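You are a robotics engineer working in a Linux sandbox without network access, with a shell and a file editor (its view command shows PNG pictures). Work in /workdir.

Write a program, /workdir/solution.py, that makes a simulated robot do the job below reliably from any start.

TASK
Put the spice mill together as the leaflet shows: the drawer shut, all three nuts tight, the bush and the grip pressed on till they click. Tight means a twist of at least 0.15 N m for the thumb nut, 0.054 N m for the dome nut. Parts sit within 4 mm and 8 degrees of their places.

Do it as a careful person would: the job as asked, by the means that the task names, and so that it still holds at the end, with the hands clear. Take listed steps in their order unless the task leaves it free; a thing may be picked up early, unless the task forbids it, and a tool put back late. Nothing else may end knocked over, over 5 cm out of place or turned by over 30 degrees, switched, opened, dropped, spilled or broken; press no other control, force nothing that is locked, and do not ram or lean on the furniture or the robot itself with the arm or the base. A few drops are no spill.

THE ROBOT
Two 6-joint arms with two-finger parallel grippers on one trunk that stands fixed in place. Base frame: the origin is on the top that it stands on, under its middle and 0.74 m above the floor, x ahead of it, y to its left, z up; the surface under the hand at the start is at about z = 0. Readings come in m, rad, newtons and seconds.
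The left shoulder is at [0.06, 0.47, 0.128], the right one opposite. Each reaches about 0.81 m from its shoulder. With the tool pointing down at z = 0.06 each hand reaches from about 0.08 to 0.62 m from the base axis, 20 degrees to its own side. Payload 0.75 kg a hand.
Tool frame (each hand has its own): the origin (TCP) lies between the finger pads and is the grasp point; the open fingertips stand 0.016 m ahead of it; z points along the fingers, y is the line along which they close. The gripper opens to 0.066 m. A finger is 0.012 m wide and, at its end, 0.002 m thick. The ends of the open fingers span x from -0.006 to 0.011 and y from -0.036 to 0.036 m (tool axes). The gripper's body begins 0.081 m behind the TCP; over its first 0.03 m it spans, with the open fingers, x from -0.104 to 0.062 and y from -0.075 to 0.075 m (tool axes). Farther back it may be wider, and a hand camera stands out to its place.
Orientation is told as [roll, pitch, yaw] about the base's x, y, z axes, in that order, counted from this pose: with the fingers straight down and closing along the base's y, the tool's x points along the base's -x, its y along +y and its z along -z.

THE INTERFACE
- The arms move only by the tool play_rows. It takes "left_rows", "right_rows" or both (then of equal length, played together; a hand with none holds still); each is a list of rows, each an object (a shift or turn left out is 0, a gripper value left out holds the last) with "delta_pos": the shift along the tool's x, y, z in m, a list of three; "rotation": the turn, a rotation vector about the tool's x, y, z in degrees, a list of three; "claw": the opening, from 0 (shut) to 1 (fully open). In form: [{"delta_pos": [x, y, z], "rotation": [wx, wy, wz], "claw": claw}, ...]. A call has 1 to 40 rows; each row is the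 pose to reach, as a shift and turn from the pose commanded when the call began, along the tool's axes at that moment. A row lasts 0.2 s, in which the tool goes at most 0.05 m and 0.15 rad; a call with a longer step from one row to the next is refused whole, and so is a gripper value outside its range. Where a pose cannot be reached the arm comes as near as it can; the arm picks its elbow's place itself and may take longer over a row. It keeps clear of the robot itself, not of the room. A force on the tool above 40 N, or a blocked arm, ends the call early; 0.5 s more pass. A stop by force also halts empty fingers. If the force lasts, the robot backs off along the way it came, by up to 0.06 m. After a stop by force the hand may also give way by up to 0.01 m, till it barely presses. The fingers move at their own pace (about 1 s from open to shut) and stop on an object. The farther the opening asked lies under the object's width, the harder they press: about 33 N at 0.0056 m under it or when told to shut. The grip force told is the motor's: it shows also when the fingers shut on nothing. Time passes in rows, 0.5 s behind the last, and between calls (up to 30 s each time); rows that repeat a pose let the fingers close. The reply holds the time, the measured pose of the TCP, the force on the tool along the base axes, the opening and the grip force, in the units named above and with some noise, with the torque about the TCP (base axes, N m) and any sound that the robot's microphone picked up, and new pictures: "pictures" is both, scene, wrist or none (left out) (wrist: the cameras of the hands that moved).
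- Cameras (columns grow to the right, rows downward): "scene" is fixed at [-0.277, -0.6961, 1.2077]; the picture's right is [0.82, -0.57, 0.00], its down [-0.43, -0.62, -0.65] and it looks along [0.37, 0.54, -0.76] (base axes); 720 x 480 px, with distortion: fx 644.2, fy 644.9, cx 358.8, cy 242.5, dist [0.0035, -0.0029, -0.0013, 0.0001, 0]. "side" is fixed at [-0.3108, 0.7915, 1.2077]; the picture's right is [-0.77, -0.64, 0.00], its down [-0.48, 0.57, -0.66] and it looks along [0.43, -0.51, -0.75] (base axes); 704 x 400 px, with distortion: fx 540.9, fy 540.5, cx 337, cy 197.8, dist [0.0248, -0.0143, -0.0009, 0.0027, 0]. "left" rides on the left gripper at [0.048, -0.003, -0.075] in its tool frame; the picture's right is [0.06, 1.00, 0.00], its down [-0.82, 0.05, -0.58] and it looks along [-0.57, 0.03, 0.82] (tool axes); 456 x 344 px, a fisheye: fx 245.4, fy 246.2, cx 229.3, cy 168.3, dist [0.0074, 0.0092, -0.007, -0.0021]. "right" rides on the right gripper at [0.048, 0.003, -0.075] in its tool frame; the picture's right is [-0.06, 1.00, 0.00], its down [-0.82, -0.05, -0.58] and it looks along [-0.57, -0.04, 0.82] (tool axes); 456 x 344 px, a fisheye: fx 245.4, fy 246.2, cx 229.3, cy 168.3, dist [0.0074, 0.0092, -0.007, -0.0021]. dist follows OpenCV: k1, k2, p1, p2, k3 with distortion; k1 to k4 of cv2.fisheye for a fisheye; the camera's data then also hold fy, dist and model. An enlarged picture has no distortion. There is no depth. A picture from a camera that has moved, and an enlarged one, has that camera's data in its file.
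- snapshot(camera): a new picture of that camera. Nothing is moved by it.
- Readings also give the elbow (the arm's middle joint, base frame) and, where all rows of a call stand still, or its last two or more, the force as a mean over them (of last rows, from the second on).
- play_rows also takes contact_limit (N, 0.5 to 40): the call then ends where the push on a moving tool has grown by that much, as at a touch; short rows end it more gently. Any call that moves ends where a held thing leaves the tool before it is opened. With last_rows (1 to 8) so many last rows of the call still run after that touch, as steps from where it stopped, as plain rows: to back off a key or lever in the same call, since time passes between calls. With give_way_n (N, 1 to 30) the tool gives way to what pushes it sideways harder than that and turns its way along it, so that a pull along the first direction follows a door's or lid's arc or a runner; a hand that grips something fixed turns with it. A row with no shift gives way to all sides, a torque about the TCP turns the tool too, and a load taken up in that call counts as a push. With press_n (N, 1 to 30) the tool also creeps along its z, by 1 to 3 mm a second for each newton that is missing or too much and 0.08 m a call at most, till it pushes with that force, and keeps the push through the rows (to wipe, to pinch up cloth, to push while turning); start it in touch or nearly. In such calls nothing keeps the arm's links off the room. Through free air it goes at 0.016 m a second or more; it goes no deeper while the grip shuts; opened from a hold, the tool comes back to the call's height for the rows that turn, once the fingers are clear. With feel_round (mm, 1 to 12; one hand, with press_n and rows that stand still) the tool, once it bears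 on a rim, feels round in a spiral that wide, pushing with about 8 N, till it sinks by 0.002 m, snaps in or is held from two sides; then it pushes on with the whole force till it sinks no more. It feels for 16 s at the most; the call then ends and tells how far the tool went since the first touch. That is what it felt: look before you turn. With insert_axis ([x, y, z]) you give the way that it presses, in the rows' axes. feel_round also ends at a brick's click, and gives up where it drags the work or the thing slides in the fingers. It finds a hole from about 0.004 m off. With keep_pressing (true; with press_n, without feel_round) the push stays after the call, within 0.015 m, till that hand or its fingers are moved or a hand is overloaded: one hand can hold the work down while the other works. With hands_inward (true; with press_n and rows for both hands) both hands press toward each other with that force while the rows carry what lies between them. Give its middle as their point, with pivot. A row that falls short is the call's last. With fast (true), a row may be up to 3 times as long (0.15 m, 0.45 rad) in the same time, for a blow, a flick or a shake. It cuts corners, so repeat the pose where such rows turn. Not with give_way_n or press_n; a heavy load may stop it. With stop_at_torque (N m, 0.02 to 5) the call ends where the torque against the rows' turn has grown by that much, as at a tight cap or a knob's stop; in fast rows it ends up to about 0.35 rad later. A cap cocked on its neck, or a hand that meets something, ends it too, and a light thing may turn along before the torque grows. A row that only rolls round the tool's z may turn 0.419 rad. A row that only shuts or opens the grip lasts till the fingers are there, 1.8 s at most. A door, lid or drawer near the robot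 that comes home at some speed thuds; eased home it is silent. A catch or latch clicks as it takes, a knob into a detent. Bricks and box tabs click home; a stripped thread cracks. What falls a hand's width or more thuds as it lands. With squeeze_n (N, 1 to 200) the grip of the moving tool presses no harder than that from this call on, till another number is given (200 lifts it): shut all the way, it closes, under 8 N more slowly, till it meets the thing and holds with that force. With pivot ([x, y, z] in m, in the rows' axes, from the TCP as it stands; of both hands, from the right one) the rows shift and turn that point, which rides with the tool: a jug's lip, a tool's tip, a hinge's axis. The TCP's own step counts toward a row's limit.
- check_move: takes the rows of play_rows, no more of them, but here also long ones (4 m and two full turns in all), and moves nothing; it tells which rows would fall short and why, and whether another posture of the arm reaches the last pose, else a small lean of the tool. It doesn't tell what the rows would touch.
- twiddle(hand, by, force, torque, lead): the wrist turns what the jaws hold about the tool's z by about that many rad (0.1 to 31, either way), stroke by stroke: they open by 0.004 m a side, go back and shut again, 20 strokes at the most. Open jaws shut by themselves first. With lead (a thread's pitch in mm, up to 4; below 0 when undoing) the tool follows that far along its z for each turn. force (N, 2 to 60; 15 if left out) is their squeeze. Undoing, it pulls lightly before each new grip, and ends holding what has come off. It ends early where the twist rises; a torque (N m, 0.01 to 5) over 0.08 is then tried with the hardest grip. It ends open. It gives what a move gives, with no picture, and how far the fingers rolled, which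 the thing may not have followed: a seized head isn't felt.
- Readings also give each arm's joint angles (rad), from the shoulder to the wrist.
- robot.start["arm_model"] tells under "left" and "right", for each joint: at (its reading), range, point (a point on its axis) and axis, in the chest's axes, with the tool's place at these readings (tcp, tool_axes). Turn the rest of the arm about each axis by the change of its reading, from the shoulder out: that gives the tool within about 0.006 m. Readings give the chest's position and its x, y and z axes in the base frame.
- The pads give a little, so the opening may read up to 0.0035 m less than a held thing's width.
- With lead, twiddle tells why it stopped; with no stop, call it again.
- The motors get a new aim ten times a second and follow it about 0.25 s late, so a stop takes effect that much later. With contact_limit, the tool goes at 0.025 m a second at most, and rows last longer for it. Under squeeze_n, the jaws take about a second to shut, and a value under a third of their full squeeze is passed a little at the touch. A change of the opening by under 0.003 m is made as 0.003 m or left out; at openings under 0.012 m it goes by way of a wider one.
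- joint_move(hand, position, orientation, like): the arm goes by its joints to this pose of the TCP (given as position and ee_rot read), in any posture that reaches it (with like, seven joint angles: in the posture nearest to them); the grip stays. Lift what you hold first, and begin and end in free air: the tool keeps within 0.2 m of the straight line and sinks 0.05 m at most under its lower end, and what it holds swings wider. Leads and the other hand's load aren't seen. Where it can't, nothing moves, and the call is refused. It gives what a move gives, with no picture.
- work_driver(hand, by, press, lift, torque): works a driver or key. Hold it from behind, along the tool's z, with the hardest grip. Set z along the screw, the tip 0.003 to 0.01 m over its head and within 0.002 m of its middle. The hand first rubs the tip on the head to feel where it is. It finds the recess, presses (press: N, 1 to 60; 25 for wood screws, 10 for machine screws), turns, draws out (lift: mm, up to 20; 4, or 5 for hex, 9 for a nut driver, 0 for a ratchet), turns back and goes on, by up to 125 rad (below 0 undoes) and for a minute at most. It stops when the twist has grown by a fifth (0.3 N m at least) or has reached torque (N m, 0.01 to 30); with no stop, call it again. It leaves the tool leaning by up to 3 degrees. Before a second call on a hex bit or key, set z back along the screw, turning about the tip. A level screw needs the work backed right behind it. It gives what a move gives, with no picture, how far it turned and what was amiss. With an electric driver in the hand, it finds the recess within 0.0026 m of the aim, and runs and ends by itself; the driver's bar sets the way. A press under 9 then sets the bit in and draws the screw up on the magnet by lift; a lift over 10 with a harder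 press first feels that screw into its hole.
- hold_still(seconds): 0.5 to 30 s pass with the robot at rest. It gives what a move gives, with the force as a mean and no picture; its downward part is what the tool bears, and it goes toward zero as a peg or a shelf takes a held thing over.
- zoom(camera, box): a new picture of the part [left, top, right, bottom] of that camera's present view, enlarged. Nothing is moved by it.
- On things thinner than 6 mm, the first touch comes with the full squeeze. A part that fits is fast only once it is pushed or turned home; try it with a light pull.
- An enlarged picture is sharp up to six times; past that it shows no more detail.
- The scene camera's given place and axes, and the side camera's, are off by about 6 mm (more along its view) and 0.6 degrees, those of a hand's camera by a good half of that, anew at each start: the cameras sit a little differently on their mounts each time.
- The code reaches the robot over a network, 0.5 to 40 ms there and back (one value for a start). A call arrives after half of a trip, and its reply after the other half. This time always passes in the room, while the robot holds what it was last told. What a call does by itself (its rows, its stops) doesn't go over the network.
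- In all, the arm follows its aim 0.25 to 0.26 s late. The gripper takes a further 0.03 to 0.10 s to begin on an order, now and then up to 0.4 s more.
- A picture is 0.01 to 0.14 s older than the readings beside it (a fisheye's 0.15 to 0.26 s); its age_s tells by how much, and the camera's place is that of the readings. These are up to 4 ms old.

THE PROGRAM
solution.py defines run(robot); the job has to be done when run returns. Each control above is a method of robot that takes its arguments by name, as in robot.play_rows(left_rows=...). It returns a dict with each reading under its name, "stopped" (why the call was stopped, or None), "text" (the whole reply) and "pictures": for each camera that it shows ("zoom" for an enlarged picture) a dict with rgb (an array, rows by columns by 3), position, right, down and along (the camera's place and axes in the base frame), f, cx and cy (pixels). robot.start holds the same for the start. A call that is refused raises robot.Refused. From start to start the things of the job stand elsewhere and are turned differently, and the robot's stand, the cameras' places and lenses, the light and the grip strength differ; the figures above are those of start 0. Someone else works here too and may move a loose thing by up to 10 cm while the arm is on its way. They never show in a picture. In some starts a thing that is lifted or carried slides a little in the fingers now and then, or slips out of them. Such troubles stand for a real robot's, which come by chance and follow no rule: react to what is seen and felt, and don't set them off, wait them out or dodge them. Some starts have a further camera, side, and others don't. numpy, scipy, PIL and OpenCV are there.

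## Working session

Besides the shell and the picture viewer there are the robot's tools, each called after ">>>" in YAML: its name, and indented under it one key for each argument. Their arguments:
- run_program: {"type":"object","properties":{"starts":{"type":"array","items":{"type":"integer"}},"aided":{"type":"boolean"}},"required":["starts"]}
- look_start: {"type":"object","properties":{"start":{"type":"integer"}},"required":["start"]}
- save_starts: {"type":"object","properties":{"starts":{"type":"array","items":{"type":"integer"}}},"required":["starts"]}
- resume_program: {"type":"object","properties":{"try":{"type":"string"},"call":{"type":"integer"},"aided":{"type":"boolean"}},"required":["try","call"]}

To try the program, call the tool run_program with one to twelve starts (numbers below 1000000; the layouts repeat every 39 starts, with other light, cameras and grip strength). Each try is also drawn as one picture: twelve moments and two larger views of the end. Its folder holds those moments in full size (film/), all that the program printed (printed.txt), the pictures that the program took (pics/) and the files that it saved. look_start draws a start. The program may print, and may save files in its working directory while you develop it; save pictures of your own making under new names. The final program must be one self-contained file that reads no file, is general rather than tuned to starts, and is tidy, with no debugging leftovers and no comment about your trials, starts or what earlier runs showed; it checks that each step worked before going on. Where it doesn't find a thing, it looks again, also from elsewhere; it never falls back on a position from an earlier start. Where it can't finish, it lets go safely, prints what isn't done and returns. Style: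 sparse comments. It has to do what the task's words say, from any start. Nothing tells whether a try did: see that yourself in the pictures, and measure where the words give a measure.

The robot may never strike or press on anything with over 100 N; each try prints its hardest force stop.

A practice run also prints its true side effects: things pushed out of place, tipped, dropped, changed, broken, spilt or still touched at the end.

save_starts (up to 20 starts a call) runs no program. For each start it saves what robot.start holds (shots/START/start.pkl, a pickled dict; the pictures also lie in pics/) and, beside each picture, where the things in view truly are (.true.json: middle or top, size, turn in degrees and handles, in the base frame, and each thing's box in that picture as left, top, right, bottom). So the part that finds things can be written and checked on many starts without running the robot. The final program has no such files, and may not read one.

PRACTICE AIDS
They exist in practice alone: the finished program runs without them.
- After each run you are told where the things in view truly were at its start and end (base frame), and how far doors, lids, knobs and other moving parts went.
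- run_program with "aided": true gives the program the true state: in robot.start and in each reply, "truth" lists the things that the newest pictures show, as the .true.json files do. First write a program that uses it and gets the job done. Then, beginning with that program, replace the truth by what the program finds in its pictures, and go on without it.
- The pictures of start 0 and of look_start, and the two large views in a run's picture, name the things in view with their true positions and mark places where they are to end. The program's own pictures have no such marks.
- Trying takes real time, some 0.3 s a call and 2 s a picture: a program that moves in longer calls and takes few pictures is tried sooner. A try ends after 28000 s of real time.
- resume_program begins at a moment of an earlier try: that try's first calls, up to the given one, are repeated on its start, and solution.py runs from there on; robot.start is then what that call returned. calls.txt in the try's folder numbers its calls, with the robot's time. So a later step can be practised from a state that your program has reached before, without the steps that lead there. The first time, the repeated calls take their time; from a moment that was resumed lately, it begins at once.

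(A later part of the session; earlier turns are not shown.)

```bash
cd /workdir && cat src/geo.py src/vis.py
```

```text
"""Assembles the spice mill with two arms, guided by the hand cameras."""
import itertools
import math

import cv2
import numpy as np
from scipy.spatial import ConvexHull
from scipy.spatial.transform import Rotation

MM = 0.001
DEG = math.pi / 180
EX, EY, EZ = np.eye(3)
DOWN = np.diag([-1.0, 1.0, -1.0])


class Trouble(Exception):
    pass


# ---------------------------------------------------------------- geometry

def norm(v):
    return float(np.linalg.norm(v))


def unit(v):
    return np.asarray(v, float) / norm(v)


def rot(v):
    return cv2.Rodrigues(np.asarray(v, float).reshape(3, 1))[0]


def rotvec(R):
    v = np.array([R[2, 1] - R[1, 2], R[0, 2] - R[2, 0], R[1, 0] - R[0, 1]]) / 2
    s, c = norm(v), (R[0, 0] + R[1, 1] + R[2, 2] - 1) / 2
    if c < -0.9:
        return Rotation.from_matrix(R).as_rotvec()
    return v * math.atan2(s, c) / s if s > 1e-12 else v


def ry(a):
    c, s = math.cos(a), math.sin(a)
    return np.array([[c, 0, s], [0, 1, 0], [-s, 0, c]])


def rz(a):
    c, s = math.cos(a), math.sin(a)
    return np.array([[c, -s, 0], [s, c, 0], [0, 0, 1]])


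def pose(R=None, p=(0, 0, 0)):
    T = np.eye(4)
    if R is not None:
        T[:3, :3] = R
    T[:3, 3] = p
    return T


def shift(x=0.0, y=0.0, z=0.0):
    return pose(None, (x, y, z))


def inv(T):
    return pose(T[:3, :3].T, -T[:3, :3].T @ T[:3, 3])


def apply(T, P):
    return np.asarray(P, float) @ T[:3, :3].T + T[:3, 3]


def moved(T, d):
    return T @ pose(rot(d[3:]), d[:3])


def offset(A, B):
    D = inv(A) @ B
    return np.concatenate([D[:3, 3], rotvec(D[:3, :3])])


def wrap(a, period=2 * math.pi):
    return (a + period / 2) % period - period / 2


def bearing(v):
    return math.atan2(v[1], v[0])


def info(mm, deg, R=np.eye(3)):
    """Information of a pose known to within mm and deg along the axes in which R is its attitude."""
    A = np.kron(np.eye(2), R)
    return A.T @ np.diag(1 / np.r_[np.ones(3) * mm * MM, np.ones(3) * deg * DEG]**2) @ A


def attitude(heading, lean=0.0, roll=0.0):
    """A tool pointing down, its tip swung by lean toward the heading."""
    return rz(heading) @ ry(-lean) @ DOWN @ rz(roll)



# ---------------------------------------------------------------- shapes

class Lathe:
    """A turned solid: (r, z) corners in mm, counter-clockwise round its section."""

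    def __init__(self, profile, at=(0, 0, 0), R=None, soft=()):
        self.pr = np.array(profile, float) / 1000
        self.T = pose(R, np.array(at) / 1000)
        self.soft = soft
        a, b = self.pr, np.roll(self.pr, -1, 0)
        keep = (a[:, 0] > 0) | (b[:, 0] > 0)
        self.a, self.b = a[keep], b[keep]

    def hits(self, P, D):
        o, d = (P - self.T[:3, 3]) @ self.T[:3, :3], D @ self.T[:3, :3]
        dz = np.where(np.abs(d[:, 2]) < 1e-9, 1e-9, d[:, 2])
        best = np.full(len(P), np.inf)
        dd, od, oo = (d[:, :2]**2).sum(1), (o[:, :2] * d[:, :2]).sum(1), (o[:, :2]**2).sum(1)
        for (r0, z0), (r1, z1) in zip(self.a, self.b):
            if abs(z1 - z0) < 1e-6:
                t = (z0 - o[:, 2]) / dz
                rr = oo + 2 * od * t + dd * t * t
                best = np.where((t > 0) & (t < best) & (rr >= min(r0, r1)**2) & (rr <= max(r0, r1)**2), t, best)
                continue
            k = (r1 - r0) / (z1 - z0)
            u, v = r0 + k * (o[:, 2] - z0), k * dz
            A, B, C = dd - v * v, od - u * v, oo - u * u
            A = np.where(np.abs(A) < 1e-12, 1e-12, A)
            disc = B * B - A * C
            root = np.sqrt(np.maximum(disc, 0))
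            for t in ((-B - root) / A, (-B + root) / A):
                z = o[:, 2] + t * dz
                best = np.where((disc > 0) & (t > 0) & (t < best) & (z >= min(z0, z1)) & (z <= max(z0, z1)), t, best)
        return best

    def edges(self, eye, step):
        e = (eye - self.T[:3, 3]) @ self.T[:3, :3]
        out, n = [], len(self.pr)
        for i, (r, z) in enumerate(self.pr):
            (rp, zp), (rn, zn) = self.pr[i - 1], self.pr[(i + 1) % n]
            n0, n1 = unit([z - zp, rp - r]), unit([zn - z, r - rn])
            if r > 0:
                m = max(12, int(2 * math.pi * r / step))
                a = (np.arange(m) + 0.5) * 2 * math.pi / m
                c, s, one = np.cos(a), np.sin(a), np.ones(m)
                P, N = np.c_[r * c, r * s, z * one], unit(n0 + n1)
                v = e - P
                rad = v[:, 0] * c + v[:, 1] * s
                outline = (rad * n0[0] + v[:, 2] * n0[1]) * (rad * n1[0] + v[:, 2] * n1[1]) < 0
                rows = np.c_[P, -s, c, 0 * one, N[0] * c, N[0] * s, N[1] * one, outline]
                out.append(rows[outline] if i in self.soft else rows)
            length = math.hypot(rn - r, zn - z)
            if zn > z + 1e-6 and max(r, rn) > 0:
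                cos = -(n1[1] * (e[2] - z) - n1[0] * r) / (n1[0] * max(math.hypot(e[0], e[1]), 1e-9))
                if abs(cos) < 1:
                    m = max(1, round(length / step))
                    t = (np.arange(m) + 0.5) / m
                    for a in math.atan2(e[1], e[0]) + np.array([1, -1]) * math.acos(cos):
                        c, s = math.cos(a), math.sin(a)
                        rr = r + (rn - r) * t
                        rest = [(rn - r) * c / length, (rn - r) * s / length, (zn - z) / length, n1[0] * c, n1[0] * s, n1[1], 1]
                        out.append(np.c_[rr * c, rr * s, z + (zn - z) * t, np.tile(rest, (m, 1))])
        E = np.vstack(out)
        R = self.T[:3, :3].T
        return np.c_[apply(self.T, E[:, :3]), E[:, 3:6] @ R, E[:, 6:9] @ R, E[:, 9]]


class Hull:
    """The convex hull of some corners, in mm."""

    def __init__(self, corners):
        self.V = np.array(corners, float) / 1000
        h = ConvexHull(self.V)
        self.planes = np.unique(h.equations.round(7), axis=0)
        self.lines = []
        for i, (face, others) in enumerate(zip(h.simplices, h.neighbors)):
            for k, j in enumerate(others):
                if j > i and h.equations[i, :3] @ h.equations[j, :3] < 0.999:
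                    a, b = self.V[np.delete(face, k)]
                    self.lines.append((a, b, h.equations[i, :3], h.equations[j, :3]))

    def hits(self, P, D):
        den = D @ self.planes[:, :3].T
        den = np.where(np.abs(den) < 1e-12, 1e-12, den)
        t = -(P @ self.planes[:, :3].T + self.planes[:, 3]) / den
        t0, t1 = np.where(den < 0, t, -np.inf).max(1), np.where(den > 0, t, np.inf).min(1)
        return np.where((t0 < t1) & (t1 > 0), np.maximum(t0, 0), np.inf)

    def edges(self, eye, step):
        out = [np.zeros((0, 10))]
        for a, b, n0, n1 in self.lines:
            f0, f1 = n0 @ (eye - a) > 0, n1 @ (eye - a) > 0
            if f0 or f1:
                m = max(1, round(np.linalg.norm(b - a) / step))
                t = (np.arange(m)[:, None] + 0.5) / m
                out.append(np.c_[a + (b - a) * t, np.tile([*unit(b - a), *unit(n0 + n1), f0 != f1], (m, 1))])
        return np.vstack(out)


def box(xs, ys, zs):
    return Hull([(x, y, z) for x in xs for y in ys for z in zs])


def tube(r_in, r_out, z0, z1, at=(0, 0, 0)):
    return Lathe([(r_in, z0), (r_out, z0), (r_out, z1), (r_in, z1)], at)


def first_hit(bodies, P, D):
    best = np.full(len(P), np.inf)
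    for shape, T in bodies:
        o, d = (P - T[:3, 3]) @ T[:3, :3], D @ T[:3, :3]
        for solid in shape:
            best = np.minimum(best, solid.hits(o, d))
    return best


# ---------------------------------------------------------------- pictures

class View:
    """A picture; points and poses handed to it are in its camera's frame."""

    def __init__(self, pic):
        self.rgb = pic['rgb']
        self.h, self.w = self.rgb.shape[:2]
        self.f = np.array([pic['f'], pic.get('fy', pic['f'])])
        self.c = np.array([pic['cx'], pic['cy']])
        self.fisheye = pic.get('model') == 'fisheye'
        self.k = pic.get('dist', [0] * 5)
        U, _, V = np.linalg.svd(np.array([pic['right'], pic['down'], pic['along']]).T)
        self.told = pose(U @ V, pic['position'])
        self.maps = {}
        self.smooth = cv2.GaussianBlur(self.rgb.astype(np.float32), (0, 0), 0.7)
        self.log = np.log(self.smooth + 20)

    def bend(self, t):
        k, u = self.k, t * t
        return 1 + u * (k[0] + u * (k[1] + (u * (k[2] + u * k[3]) if self.fisheye else 0)))

    def pixels(self, P):
        r = np.maximum(np.hypot(P[:, 0], P[:, 1]), 1e-9)
        t = np.arctan2(r, P[:, 2]) if self.fisheye else np.minimum(r / np.maximum(P[:, 2], 1e-6), 20)
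        return P[:, :2] * (t * self.bend(np.minimum(t, 1.3)) / r)[:, None] * self.f + self.c

    def rays(self, px):
        u = (px - self.c) / self.f
        r = t = np.maximum(np.hypot(u[:, 0], u[:, 1]), 1e-9)
        for _ in range(4):
            t = r / self.bend(np.minimum(t, 1.3))
        t = t if self.fisheye else np.arctan(t)
        return np.c_[u * (np.sin(t) / r)[:, None], np.cos(t)]

    def inside(self, px, margin=3):
        ok = (px[:, 0] > margin) & (px[:, 1] > margin) & (px[:, 0] < self.w - 1 - margin) & (px[:, 1] < self.h - 1 - margin)
        return ok & (np.linalg.norm(px - self.c, axis=1) < 250) if self.fisheye else ok

    def sample(self, image, px):
        px = px.astype(np.float32).reshape(len(px), -1, 2)
        return cv2.remap(image, px, None, cv2.INTER_LINEAR, borderMode=cv2.BORDER_REPLICATE)

    def outline(self, shape, T, others=(), spacing=5, only=False):
        """Visible edge points of a shape: own-frame points, pixels, outward normals, outline flags."""
        eye = inv(T)[:3, 3]
        step = spacing * np.linalg.norm(eye) / self.f[0]
        E = np.vstack([np.c_[e, np.full(len(e), i)] for i, e in enumerate(s.edges(eye, step) for s in shape)])
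        P = apply(T, E[:, :3])
        px = self.pixels(P)
        keep = self.inside(px) & (P[:, 2] > 0.005) & ((E[:, 9] > 0) | (not only))
        E, P, px = E[keep], P[keep], px[keep]
        Q = P + E[:, 6:9] @ T[:3, :3].T * 3e-4
        dist = np.linalg.norm(Q, axis=1)
        keep = first_hit([(shape, T), *others], Q, -Q / dist[:, None]) > dist
        tangent = self.pixels(P + E[:, 3:6] @ T[:3, :3].T * 1e-4) - px
        size = np.linalg.norm(tangent, axis=1)
        keep &= size > 0.2e-4 * self.f[0] / dist
        n = np.c_[tangent[:, 1], -tangent[:, 0]] / np.maximum(size, 1e-12)[:, None]
        n *= np.where(((self.pixels(Q) - px) * n).sum(1) < 0, -1, 1)[:, None]
        return E[keep, :3], px[keep], n[keep], E[keep, 9] > 0, E[keep, 10].astype(int)

    def peaks(self, px, n, reach):
        """Offsets and strengths of the strongest colour steps along each normal."""
        s = np.arange(-reach - 2, reach + 3)
        line = px[:, None] + s[None, :, None] * n[:, None]
        side = np.c_[-n[:, 1], n[:, 0]][:, None]
        prof = sum(self.sample(self.smooth, line + k * side) for k in (-2, -1, 0, 1, 2)) / 5
        g = np.linalg.norm(prof[:, 2:] - prof[:, :-2], axis=2) / 2
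        a, b, c = g[:, :-2], g[:, 1:-1], g[:, 2:]
        top = np.where((b >= a) & (b > c), b, 0) / (prof[:, 2:-2].mean(2) + 20)
        off = s[2:-2] + 0.5 * (a - c) / np.minimum(a - 2 * b + c, -1e-9) * (top > 0)
        idx = np.argsort(-top, axis=1)[:, :4]
        return np.take_along_axis(off, idx, 1), np.take_along_axis(top, idx, 1)


def responses(view, scale):
    """For eight edge directions, how clearly the picture shows such an edge near each pixel."""
    im = cv2.GaussianBlur(cv2.resize(view.log, None, fx=1 / scale, fy=1 / scale, interpolation=cv2.INTER_AREA), (0, 0), 0.6)
    gx, gy = cv2.Sobel(im, -1, 1, 0, scale=0.125), cv2.Sobel(im, -1, 0, 1, scale=0.125)
    xx, xy, yy = (gx * gx).sum(2), (gx * gy).sum(2), (gy * gy).sum(2)
    size = np.sqrt(xx + yy)
    gain = size / (size + 0.06) / (xx + yy + 1e-9)
    maps = []
    for a in np.arange(8) * math.pi / 4:
        m = np.maximum((xx - yy) * math.cos(a) + 2 * xy * math.sin(a), 0) * gain
        m = cv2.GaussianBlur(cv2.dilate(m.astype(np.float32), np.ones((3, 3))), (0, 0), 0.8)
        maps.append(m - 0.7 * cv2.GaussianBlur(m, (0, 0), 6))
    return maps


def shifts(view, px, n, w, reach, scale):
    """Scores of an outline at all shifts within reach (pixels)."""
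    if scale not in view.maps:
        view.maps[scale] = responses(view, scale)
    r = math.ceil(reach / scale)
    maps = [np.pad(m, r + 2) for m in view.maps[scale]]
    at = np.round((px + 0.5) / scale - 0.5).astype(int) + 2
    bins = np.round(np.arctan2(n[:, 1], n[:, 0]) * 8 / math.pi).astype(int) % 8
    total = np.zeros((2 * r + 1, 2 * r + 1), np.float32)
    for (x, y), b, k in zip(at, bins, w):
        total += k * maps[b][y:y + 2 * r + 1, x:x + 2 * r + 1]
    return total / max(w.sum(), 1e-6), r


def coarse(view, shape, T, others, reach, scale=3):
    P, px, n, ol, _ = view.outline(shape, T, others, 7)
    total, r = shifts(view, px, n, np.where(ol, 1, 0.5), reach, scale)
    y, x = np.unravel_index(total.argmax(), total.shape)
    mid = px.mean(0)
    a, b = view.rays(np.array([mid, mid + np.array([x - r, y - r]) * scale]))
    return pose(rot(np.cross(a, b))) @ T, total.max()


def refine(view, shape, T, prior, others=(), reaches=(10, 5, 3), keep=None, only=False):
    """Fits a pose to the picture's edges. prior: (pose, 6 x 6 information in its frame)."""
    for reach in reaches:
        P, px, n, ol, idx = view.outline(shape, T, others, only=only)
        off, g = view.peaks(px, n, reach)
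        w0 = g / (g + 0.04) * np.where(ol, 1, 0.6)[:, None] * (g > 0.012)
        for sigma in reach * np.array([0.6, 0.45, 0.3, 0.22]):
            X = apply(T, P)
            now = view.pixels(X)
            G = np.stack([((view.pixels(X + 1e-5 * e) - now) * n).sum(1) for e in T[:3, :3].T], 1) / 1e-5
            J = np.c_[G, np.cross(P, G)]
            r = off + ((px - now) * n).sum(1)[:, None]
            w = w0 / (1 + (r / sigma)**2)**2
            pick = w.argmax(1)[:, None]
            r, w = np.take_along_axis(r, pick, 1)[:, 0], np.take_along_axis(w, pick, 1)[:, 0]
            H = (J.T * w) @ J / 4
            T = moved(T, np.linalg.solve(H + prior[1], J.T @ (w * r) / 4 - prior[1] @ offset(prior[0], T)))
    if keep is not None:
        keep.update(P=P, px=px, n=n, r=r, w=w, idx=idx, ol=ol, J=J)
    return T, H, (w.sum() / len(w))
```

```bash
cd /workdir && cat src/arm.py src/room.py
```

```text
# ---------------------------------------------------------------- arms

SHOULDER = {'left': np.array([0.06, 0.47, 0.128]), 'right': np.array([0.06, -0.47, 0.128])}
SIGN = {'left': -1, 'right': 1}
UPPER, FORE, WRIST, BEND = math.hypot(0.06, 0.3), 0.3, 0.1997, math.atan2(0.06, 0.3)
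LOW = np.array([-2.9, -1.6, BEND + 0.1, -2.0, 0.15, -2.9])
HIGH = np.array([2.9, 1.15, 3.0, 2.0, 2.14, 2.9])
MOUNT = {'left': pose(rot(np.radians([-28.09, -26.46, 83.63])), [0.0479, -0.00295, -0.07475]),
         'right': pose(rot(np.radians([-26.87, -28.54, 90.21])), [0.0479, 0.0028, -0.0757])}
OPEN = 0.066
PAD = np.array([0.0023, 0.0, 0.016])


def links(side, q):
    """The tool's pose, the elbow, the wrist and the joints' axes."""
    s = SIGN[side]
    A = rz(s * q[0])
    elbow = SHOULDER[side] + A @ ry(q[1]) @ [0.06, 0, 0.3]
    B = A @ ry(q[1] + q[2])
    wrist = elbow + B[:, 2] * FORE
    C = B @ rz(s * q[3])
    R = C @ ry(q[4]) @ rz(s * q[5])
    axes = np.array([s * EZ, A[:, 1], A[:, 1], s * B[:, 2], C[:, 1], s * R[:, 2]])
    return pose(R, wrist + R[:, 2] * WRIST), elbow, wrist, axes


def fk(side, q):
    return links(side, q)[0]


def jacobian(side, q, point):
    _, elbow, wrist, axes = links(side, q)
    on = np.array([SHOULDER[side], SHOULDER[side], elbow, wrist, wrist, wrist])
    return np.vstack([np.cross(axes, point - on).T, axes.T])


def ik(side, T):
    s = SIGN[side]
    w = T[:3, 3] - T[:3, 2] * WRIST - SHOULDER[side]
    h, r, d = bearing(w), math.hypot(w[0], w[1]), norm(w)
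    if d > UPPER + FORE - 1e-4 or r < 0.06:
        return None
    q1 = math.atan2(r, w[2]) - math.acos((UPPER**2 + d * d - FORE**2) / (2 * UPPER * d)) - BEND
    q2 = math.pi - math.acos((UPPER**2 + FORE**2 - d * d) / (2 * UPPER * FORE)) + BEND
    M = (rz(h) @ ry(q1 + q2)).T @ T[:3, :3]
    q = np.array([s * h, q1, q2, s * bearing(M[:, 2]), math.acos(np.clip(M[2, 2], -1, 1)), s * math.atan2(M[2, 1], -M[2, 0])])
    return q if np.all(q >= LOW) and np.all(q <= HIGH) else None


def weight(side, q):
    """The torque of the arm's own weight on each joint."""
    T, elbow, wrist, axes = links(side, q)
    lumps = [(0.3 * SHOULDER[side] + 0.7 * elbow, 0.79), (0.4 * elbow + 0.6 * wrist, 0.73), (apply(T, [-0.008, 0, -0.1]), 0.72)]
    on = [SHOULDER[side], SHOULDER[side], elbow, wrist, wrist, wrist]
    first = [0, 0, 1, 2, 2, 2]
    return np.array([9.81 * sum(m * ((p - o)[0] * a[1] - (p - o)[1] * a[0]) for p, m in lumps[k:]) for o, a, k in zip(on, axes, first)])


GIVE = np.array([2.8, 2.8, 2.1, 8.0, 6.6, 8.0]) * 0.001
SAG = np.array([0, 2.8, 2.1, 0, 6.6, 0]) * 0.001
DRAG = np.array([2.2, 5.8, 8, 3, 2.7, 4]) * 0.001
DRAG_BY_LOAD = np.array([0, 1.0, 0, 0, 0, 0]) * 0.001
SUBSETS = np.array(list(itertools.product((0.0, 1.0), repeat=6)))


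def fingers(opening):
    """The two blades and their two carriers, as the camera sees them."""
    y = opening * 500 + 0.6
    carrier = ((27.8, -52), (26.4, -47.5), (22.7, -44.5), (-26.7, -52), (-21.7, -40), (16.3, -40), (-21.7, -85), (24.3, -85))
    blades = [Hull([(x, s * (y + t), 16) for x in (-2.9, 7.5) for t in (0, 1)]
                   + [(x, s * (y + t), -40) for x in (-20.2, 20.3) for t in (4.45, 21)]) for s in (1, -1)]
    return blades + [Hull([(x, s * (y + t), z) for x, z in carrier for t in (5.5, 22)]) for s in (1, -1)]


def root(H, mm, deg):
    return np.linalg.cholesky(np.linalg.inv(np.linalg.inv(H) + np.linalg.inv(info(mm, deg)))).T


class Arm:
    """Joint vectors are true angles, the readings plus self.zero; poses are in the room's frame."""

    def __init__(self, robot, side):
        self.robot, self.side = robot, side
        self.base, self.zero, self.mount = np.eye(4), np.zeros(6), MOUNT[side]
        self.sent = self.wide = self.held = self.grasp = None
        self.way, self.lag = np.zeros(6), np.zeros((2, 6))
        self.mounts, self.sights = [], []
        self.take(robot.start)

    @property
    def q(self):
        return self.read + self.zero

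    @property
    def aim(self):
        return self.sent + self.zero

    @property
    def T(self):
        return self.at(self.q)

    @property
    def camera(self):
        return self.T @ self.mount

    def at(self, q):
        return self.base @ fk(self.side, q)

    def solve(self, T):
        return ik(self.side, inv(self.base) @ T)

    def heading(self, p):
        return bearing(np.asarray(p)[:2] - apply(self.base, SHOULDER[self.side])[:2])

    def jacobian(self, q, point):
        return np.kron(np.eye(2), self.base[:3, :3]) @ jacobian(self.side, q, apply(inv(self.base), point))

    def take(self, reply):
        s = self.side
        q = np.delete(np.array(reply[s + '_joint angles'], float), 2)
        R = Rotation.from_euler('xyz', reply[s + '_ee_rot']).as_matrix() @ DOWN
        T = fk(s, q)
        w = np.array([1e4] * 3 + [1e3] * 3)
        e = np.r_[reply[s + '_position'] - T[:3, 3], rotvec(R @ T[:3, :3].T)] * w
        J = jacobian(s, q, T[:3, 3]) * w[:, None]
        self.read = q + np.linalg.solve(J.T @ J + np.eye(6) / 0.0015**2, J.T @ e)
        self.opening = reply[s + '_opening']
        self.force, self.torque = np.array(reply[s + '_contact_force']), np.array(reply[s + '_torque'])
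        self.stopped, self.text = reply['stopped'], reply['text']

    def lead(self, q, way):
        """How far the aim has to lie from q for joints that arrive there moving this way."""
        load = weight(self.side, q)
        return -SAG * load + way * (DRAG + DRAG_BY_LOAD * np.abs(load))

    def hold(self):
        """Aims at the present posture, so that the aim is known again."""
        self.sent = self.read + self.lead(self.q, 0)
        self.way, self.lag = np.zeros(6), np.zeros((2, 6))
        T = fk(self.side, self.sent)
        angles = Rotation.from_matrix(T[:3, :3] @ DOWN.T).as_euler('xyz')
        self.take(self.robot.joint_move(hand=self.side, position=T[:3, 3].tolist(), orientation=angles.tolist(),
                                        like=np.insert(self.sent, 2, 0).tolist()))

    def send(self, aims, speed=1.0, claw=None, rest=0, **options):
        """Plays the way through these joint aims; tells whether it got to the end."""
        path, last = [], self.sent
        for aim in aims:
            aim = aim - self.zero
            probes = [fk(self.side, last + (aim - last) * t) for t in np.linspace(0, 1, 7)]
            steps = [offset(a, b) for a, b in zip(probes, probes[1:])]
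            n = max(1, math.ceil(6 * max(max(norm(d[:3]) / 0.046, norm(d[3:]) / 0.14) for d in steps) / speed))
            path += [last + (aim - last) * (i + 1) / n for i in range(n)]
            last = aim
        path += [last] * rest
        while path:
            back = inv(fk(self.side, self.sent))
            rows = [back @ fk(self.side, q) for q in path[:40]]
            rows = [{'delta_pos': D[:3, 3].tolist(), 'rotation': np.degrees(rotvec(D[:3, :3])).tolist()} for D in rows]
            if claw is not None:
                rows[0]['claw'] = float(np.clip(claw / OPEN, 0, 1))
            self.take(self.robot.play_rows(**{self.side + '_rows': rows}, **options))
            if self.stopped:
                why = self.stopped
                self.hold()
                self.stopped = why
                return False
            self.sent, path = path[:40][-1], path[40:]
        return True

    def leads(self, q, way):
        return self.lead(q, way) + np.where(way > 0, self.lag[1], self.lag[0]) * np.abs(way)

    def go(self, path, learn=True, **options):
        """Moves through these postures, allowing for sag and friction."""
        before = last = self.q
        if np.abs(path[-1] - last).max() > 0.3:
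            self.lag = np.zeros((2, 6))
        aims = [self.aim]
        for q in path:
            way = np.sign(q - last) * (np.abs(q - last) > 1e-4)
            aims.append(np.where(way == 0, aims[-1], q + self.leads(q, way)))
            before, last = last, q
        if not self.send(aims[1:], **options):
            return False
        stuck = (self.q - before) * way < 0.2 * np.abs(last - before)
        miss = np.clip(last - self.q + stuck * way * 0.0007, -0.012, 0.012)
        self.lag = np.clip(self.lag + learn * np.array([way < 0, way > 0]) * miss, -0.015, 0.015)
        self.way = np.where((way == 0) | stuck, self.way, way)
        return True

    def relax(self):
        """Takes back the push on whatever the tool touches."""
        q = self.q
        self.send([np.clip(self.aim, q + self.lead(q, -0.7), q + self.lead(q, 0.7))], speed=0.3)

    def error(self, T, point, mm=1.0, deg=1.0):
        """What a point of the tool lacks in place and attitude, along the room's axes and in these units."""
        now = self.T
        return np.r_[(apply(T, point) - apply(now, point)) / MM / mm, rotvec(T[:3, :3] @ now[:3, :3].T) / DEG / deg]

    def steer(self, T, point, mm, deg, **options):
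        """One small move toward T that spares joints which would have to reverse."""
        e = self.error(T, point, mm, deg)
        J = self.jacobian(self.q, apply(self.T, point)) / np.r_[np.ones(3) * mm * MM, np.ones(3) * deg * DEG][:, None]
        A = J * SUBSETS[1:, None]
        dq = np.linalg.solve(A.transpose(0, 2, 1) @ A + np.eye(6) / 0.1**2, (e @ A)[..., None])[..., 0]
        doubt = SUBSETS[1:] * (np.where(dq * self.way > 0, 0.00015, 0.0005) + 0.05 * np.abs(dq))
        cost = ((dq @ J.T - e)**2).sum(1) + doubt**2 @ (J**2).sum(0)
        return self.go([self.q + dq[cost.argmin()]], speed=0.3, **options)

    def settle(self, T, point=PAD, mm=0.5, deg=0.7, tries=10):
        for _ in range(tries):
            e = self.error(T, point, mm, deg)
            if max(norm(e[:3]), norm(e[3:])) < 1:
                return True
            if not self.steer(T, point, mm, deg):
                break
        return False

    def line(self, T, start=None):
        """The postures along a straight way to T."""
        start = self.T if start is None else start
        d = offset(start, T)
        n = max(1, math.ceil(max(norm(d[:3]) / 0.02, norm(d[3:]) / 0.14)))
        path = [self.solve(moved(start, d * (i + 1) / n)) for i in range(n)]
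        if any(q is None for q in path):
            raise Trouble('a pose is out of reach')
        return path

    def claw(self, opening, **options):
        self.send([self.aim], claw=opening, **options)

    def wait(self, seconds=0.5):
        self.take(self.robot.hold_still(seconds=seconds))

    def hand(self):
        return fingers(self.opening), inv(self.mount)

    def snapshot(self):
        self.wide = View(self.robot.snapshot(camera=self.side)['pictures'][self.side])
        return self.wide

    def zoom(self, points, margin=0.0):
        """An enlarged picture that holds these points of the room."""
        P = apply(inv(self.camera), points)
        px = self.wide.pixels(P)
        lo, hi = px.min(0), px.max(0)
        size = np.array([self.wide.w, self.wide.h]) - 1
        half = np.clip((hi - lo).max() / 2 + margin * self.wide.f[0] / norm(P.mean(0)), 28, 160)
        mid = np.clip((lo + hi) / 2, half, size - half)
        box = np.r_[mid - half, mid + half].round().astype(int).tolist()
        return View(self.robot.zoom(camera=self.side, box=box)['pictures']['zoom'])

    def gaze(self, target, azimuth, slant, distance, roll=0.0):
        """The tool pose whose camera sees the target in the upper half of its picture."""
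        R = attitude(azimuth, slant - 22 * DEG, roll)
        eye = np.asarray(target) - distance * R @ ry(-22 * DEG) @ EZ
        return pose(R, eye - R @ self.mount[:3, 3])

    def see_fingers(self, view):
        """Measures how the camera sits on the hand from the outline of the open fingers."""
        shape, nominal = fingers(self.opening), inv(MOUNT[self.side])
        blades, carriers, fits = shape[:2], shape[2:], []
        for dz in np.arange(-12, 13, 4) * MM:
            T0 = shift(z=-dz) @ nominal
            T = pose(T0[:3, :3], coarse(view, blades, T0, [(carriers, T0)], 35, 2)[0][:3, 3])
            fits.append(refine(view, blades, T, (nominal, info(6, 0.4)), [(carriers, T)], (6, 3, 2), only=True))
        self.mounts.append(max(fits, key=lambda fit: fit[2]))
        best = sorted(self.mounts, key=lambda fit: -fit[2])[:3]
        self.mount = moved(MOUNT[self.side], np.median([offset(MOUNT[self.side], inv(T)) for T, _, _ in best], 0))
        self.finger_fit = inv(self.mount), root(best[0][1], 0.3, 0.2)

    def calibrate(self, nominal):
        """Fits base, joint zeros and camera mount to the sights of the mill; returns the sights' misfits."""
        S = shift(*SHOULDER[self.side])
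        spread = np.r_[np.array([20, 20, 3]) * MM, np.array([0.3, 0.3, 3, 0.2, 0.2, 3, 2, 5]) * DEG, [5 * MM] * 3, [0.4 * DEG] * 3]

        def misfit(x):
            self.base, self.zero = nominal @ moved(S, x[:6]) @ inv(S), np.r_[0, x[6:11]]
            self.mount = moved(MOUNT[self.side], x[11:])
            rows = [A @ offset(T, inv(self.at(read + self.zero) @ self.mount)) for read, T, A in self.sights]
            return np.concatenate([*rows, self.finger_fit[1] @ offset(self.finger_fit[0], inv(self.mount)), x / spread])

        x = np.zeros(17)
        for k in range(7):
            r = misfit(x)
            J = np.stack([misfit(x + 1e-6 * e) - r for e in np.eye(17)], 1) / 1e-6
            w = np.r_[1 / np.sqrt(1 + r[:-17]**2 / (4 if k > 1 else 1e4)), np.ones(17)]
            x = x - np.linalg.solve((J.T * w) @ J, J.T @ (w * r))
        return np.linalg.norm(misfit(x)[:6 * len(self.sights)].reshape(-1, 6), axis=1)


# ---------------------------------------------------------------- clearance

def finger_points():
    rows = []
    for z in (16, 10, 3, -5, -14, -23, -32, -42, -54, -67, -80):
        t = min(1.2, (16 - z) / 56)
        half, inner, outer = 5.5 + 15 * t, 0.6 + 4 * t, min(2 + 20 * t, 23)
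        rows += [(2.3 * max(0, 1 - t) + x, y, z) for x in np.linspace(-half, half, 3 if t < 0.5 else 5) for y in (inner, outer)]
    return np.array(rows) * MM


FINGER = finger_points()
PALM = np.array([(x, y, -96, 16) for x in (-9, 9) for y in range(-60, 61, 20)]
                + [(50, 0, -84, 15), (32, 0, -96, 10), (-86, 0, -116, 31), (-45, 0, -130, 20)]
                + [(0, 0, z, 40) for z in (-135, -170, -200)]) * MM


def hand_balls(opening):
    """The hand as rows of x, y, z and radius in the tool's frame."""
    F = np.c_[FINGER + [0, opening / 2, 0], np.zeros(len(FINGER))]
    return np.vstack([F, F * [1, -1, 1, 1], PALM])


class Block:
    """An obstacle: a box, or a cylinder along its z where no y is given (mm)."""

    def __init__(self, x, y, z, at=(0, 0), T=np.eye(4)):
        self.round = y is None
        x, y = ((-x, x), (-x, x)) if self.round else (x, y)
        spans = np.array([x, y, z], float) * MM
        self.half = (spans[:, 1] - spans[:, 0]) / 2
        self.T = T @ pose(None, spans.mean(1) + np.r_[at, 0] * MM)

    def placed(self, T):
        other = Block.__new__(Block)
        other.round, other.half, other.T = self.round, self.half, T @ self.T
        return other

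    def distance(self, P):
        L = np.abs((P - self.T[:3, 3]) @ self.T[:3, :3])
        d = np.c_[np.hypot(L[:, 0], L[:, 1]), L[:, 2]] - self.half[1:] if self.round else L - self.half
        return np.linalg.norm(np.maximum(d, 0), axis=1) + np.minimum(d.max(1), 0)

    def points(self):
        x, y, z = (np.linspace(-h, h, math.ceil(h / 0.008) + 1) for h in self.half)
        a = np.arange(12) * math.pi / 6
        flat = np.c_[np.cos(a), np.sin(a)] * x[-1] if self.round else itertools.product(x, y)
        return apply(self.T, [(*p, h) for p in flat for h in z])


def clearance(balls, blocks, enough=0.04):
    """The least gap between balls and blocks, as far as it is under enough."""
    P, r = balls[:, :3], balls[:, 3]
    apart = np.linalg.norm(P - np.array([b.T[:3, 3] for b in blocks])[:, None], axis=2) - r
    apart -= np.linalg.norm([b.half for b in blocks], axis=1)[:, None]
    least = enough
    for i in np.flatnonzero(apart.min(1) < enough):
        near = apart[i] < least
        if near.any():
            least = min(least, (blocks[i].distance(P[near]) - r[near]).min())
    return least


def bar(a, b, radius):
    axis = unit(b - a)
    turn = rz(bearing(axis)) @ ry(math.acos(np.clip(axis[2], -1, 1)))
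    return Block(radius, None, (-radius / 2, norm(b - a) / MM + radius / 2), T=pose(turn, a))


def arm_balls(arm, q, hand):
    T, elbow, wrist, _ = links(arm.side, q)
    T, (elbow, wrist) = arm.base @ T, apply(arm.base, [elbow, wrist])
    t = np.linspace(0, 1, 7)[:, None]
    return np.vstack([np.c_[apply(T, hand[:, :3]), hand[:, 3]], np.c_[elbow + (wrist - elbow) * t, np.full(7, 0.045)]])


def arm_blocks(arm):
    _, elbow, wrist, _ = links(arm.side, arm.q)
    shoulder, elbow, wrist = apply(arm.base, [SHOULDER[arm.side], elbow, wrist])
    reach = arm.opening * 500 + 24
    hand = [Block((-28, 28), (-reach, reach), (-81, -30)), Block((-16, 18), (12 - reach, reach - 12), (-30, 16)),
            Block((-117, 66), (-31, 31), (-148, -68)), Block((-26, 26), (-76, 76), (-112, -80)), Block(42, None, (-240, -110))]
    return [bar(shoulder, elbow, 70), bar(elbow, wrist, 48)] + [b.placed(arm.T) for b in hand]


TABLE = Block((-2000, 2000), (-2000, 2000), (-500, 0))
FIXTURES = [Block(54, None, (0, 80)), Block(36, None, (0, 700), T=pose(ry(-20 * DEG))),
            *(Block(r, None, z, 1000 * p[:2]) for p in SHOULDER.values() for r, z in ((108, (0, 22)), (62, (0, 170))))]


def route(arm, goal, blocks, hand, margin=0.02):
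    """Postures that take the arm to the goal, clear of the blocks."""
    start = arm.q
    gap = lambda q: clearance(arm_balls(arm, q, hand), blocks, margin)
    ends = [(arm.at(q)[:3, 3], gap(q) - 0.002) for q in (start, goal)]
    length = lambda a, b: np.abs(a - b) @ [0.5, 0.5, 0.4, 0.15, 0.2, 0.1]

    def free(a, b):
        for t in np.linspace(0, 1, math.ceil(length(a, b) / 0.02) + 2)[1:-1]:
            q = a + (b - a) * t
            p = arm.at(q)[:3, 3]
            if gap(q) < min(margin, *(least + 0.2 * norm(p - end) for end, least in ends)):
                return False
        return True

    if free(start, goal):
        return [goal]
    chance = np.random.default_rng(0)
    raised = [arm.solve(shift(z=h) @ arm.at(q)) for q in (start, goal) for h in (0.03, 0.07, 0.13)]
    mixed = [start + (goal - start) * chance.random() + chance.normal(0, [0.2, 0.35, 0.3, 0.15, 0.3, 0.15]) for _ in range(150)]
    vias = [q for q in raised + mixed if q is not None and np.all(q > LOW) and np.all(q < HIGH) and gap(q) >= margin]
    vias.sort(key=lambda q: length(start, q) + length(q, goal))
    outs, ins = [], []
    for via in vias:
        out, back = free(start, via), free(via, goal)
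        if out and back:
            return [via, goal]
        pairs = [(via, b) for b in ins[:8]] if out else [(a, via) for a in outs[:8]] if back else []
        for a, b in pairs:
            if free(a, b):
                return [a, b, goal]
        (outs if out else ins if back else []).append(via)
    raise Trouble('no free way for the %s arm' % arm.side)
```

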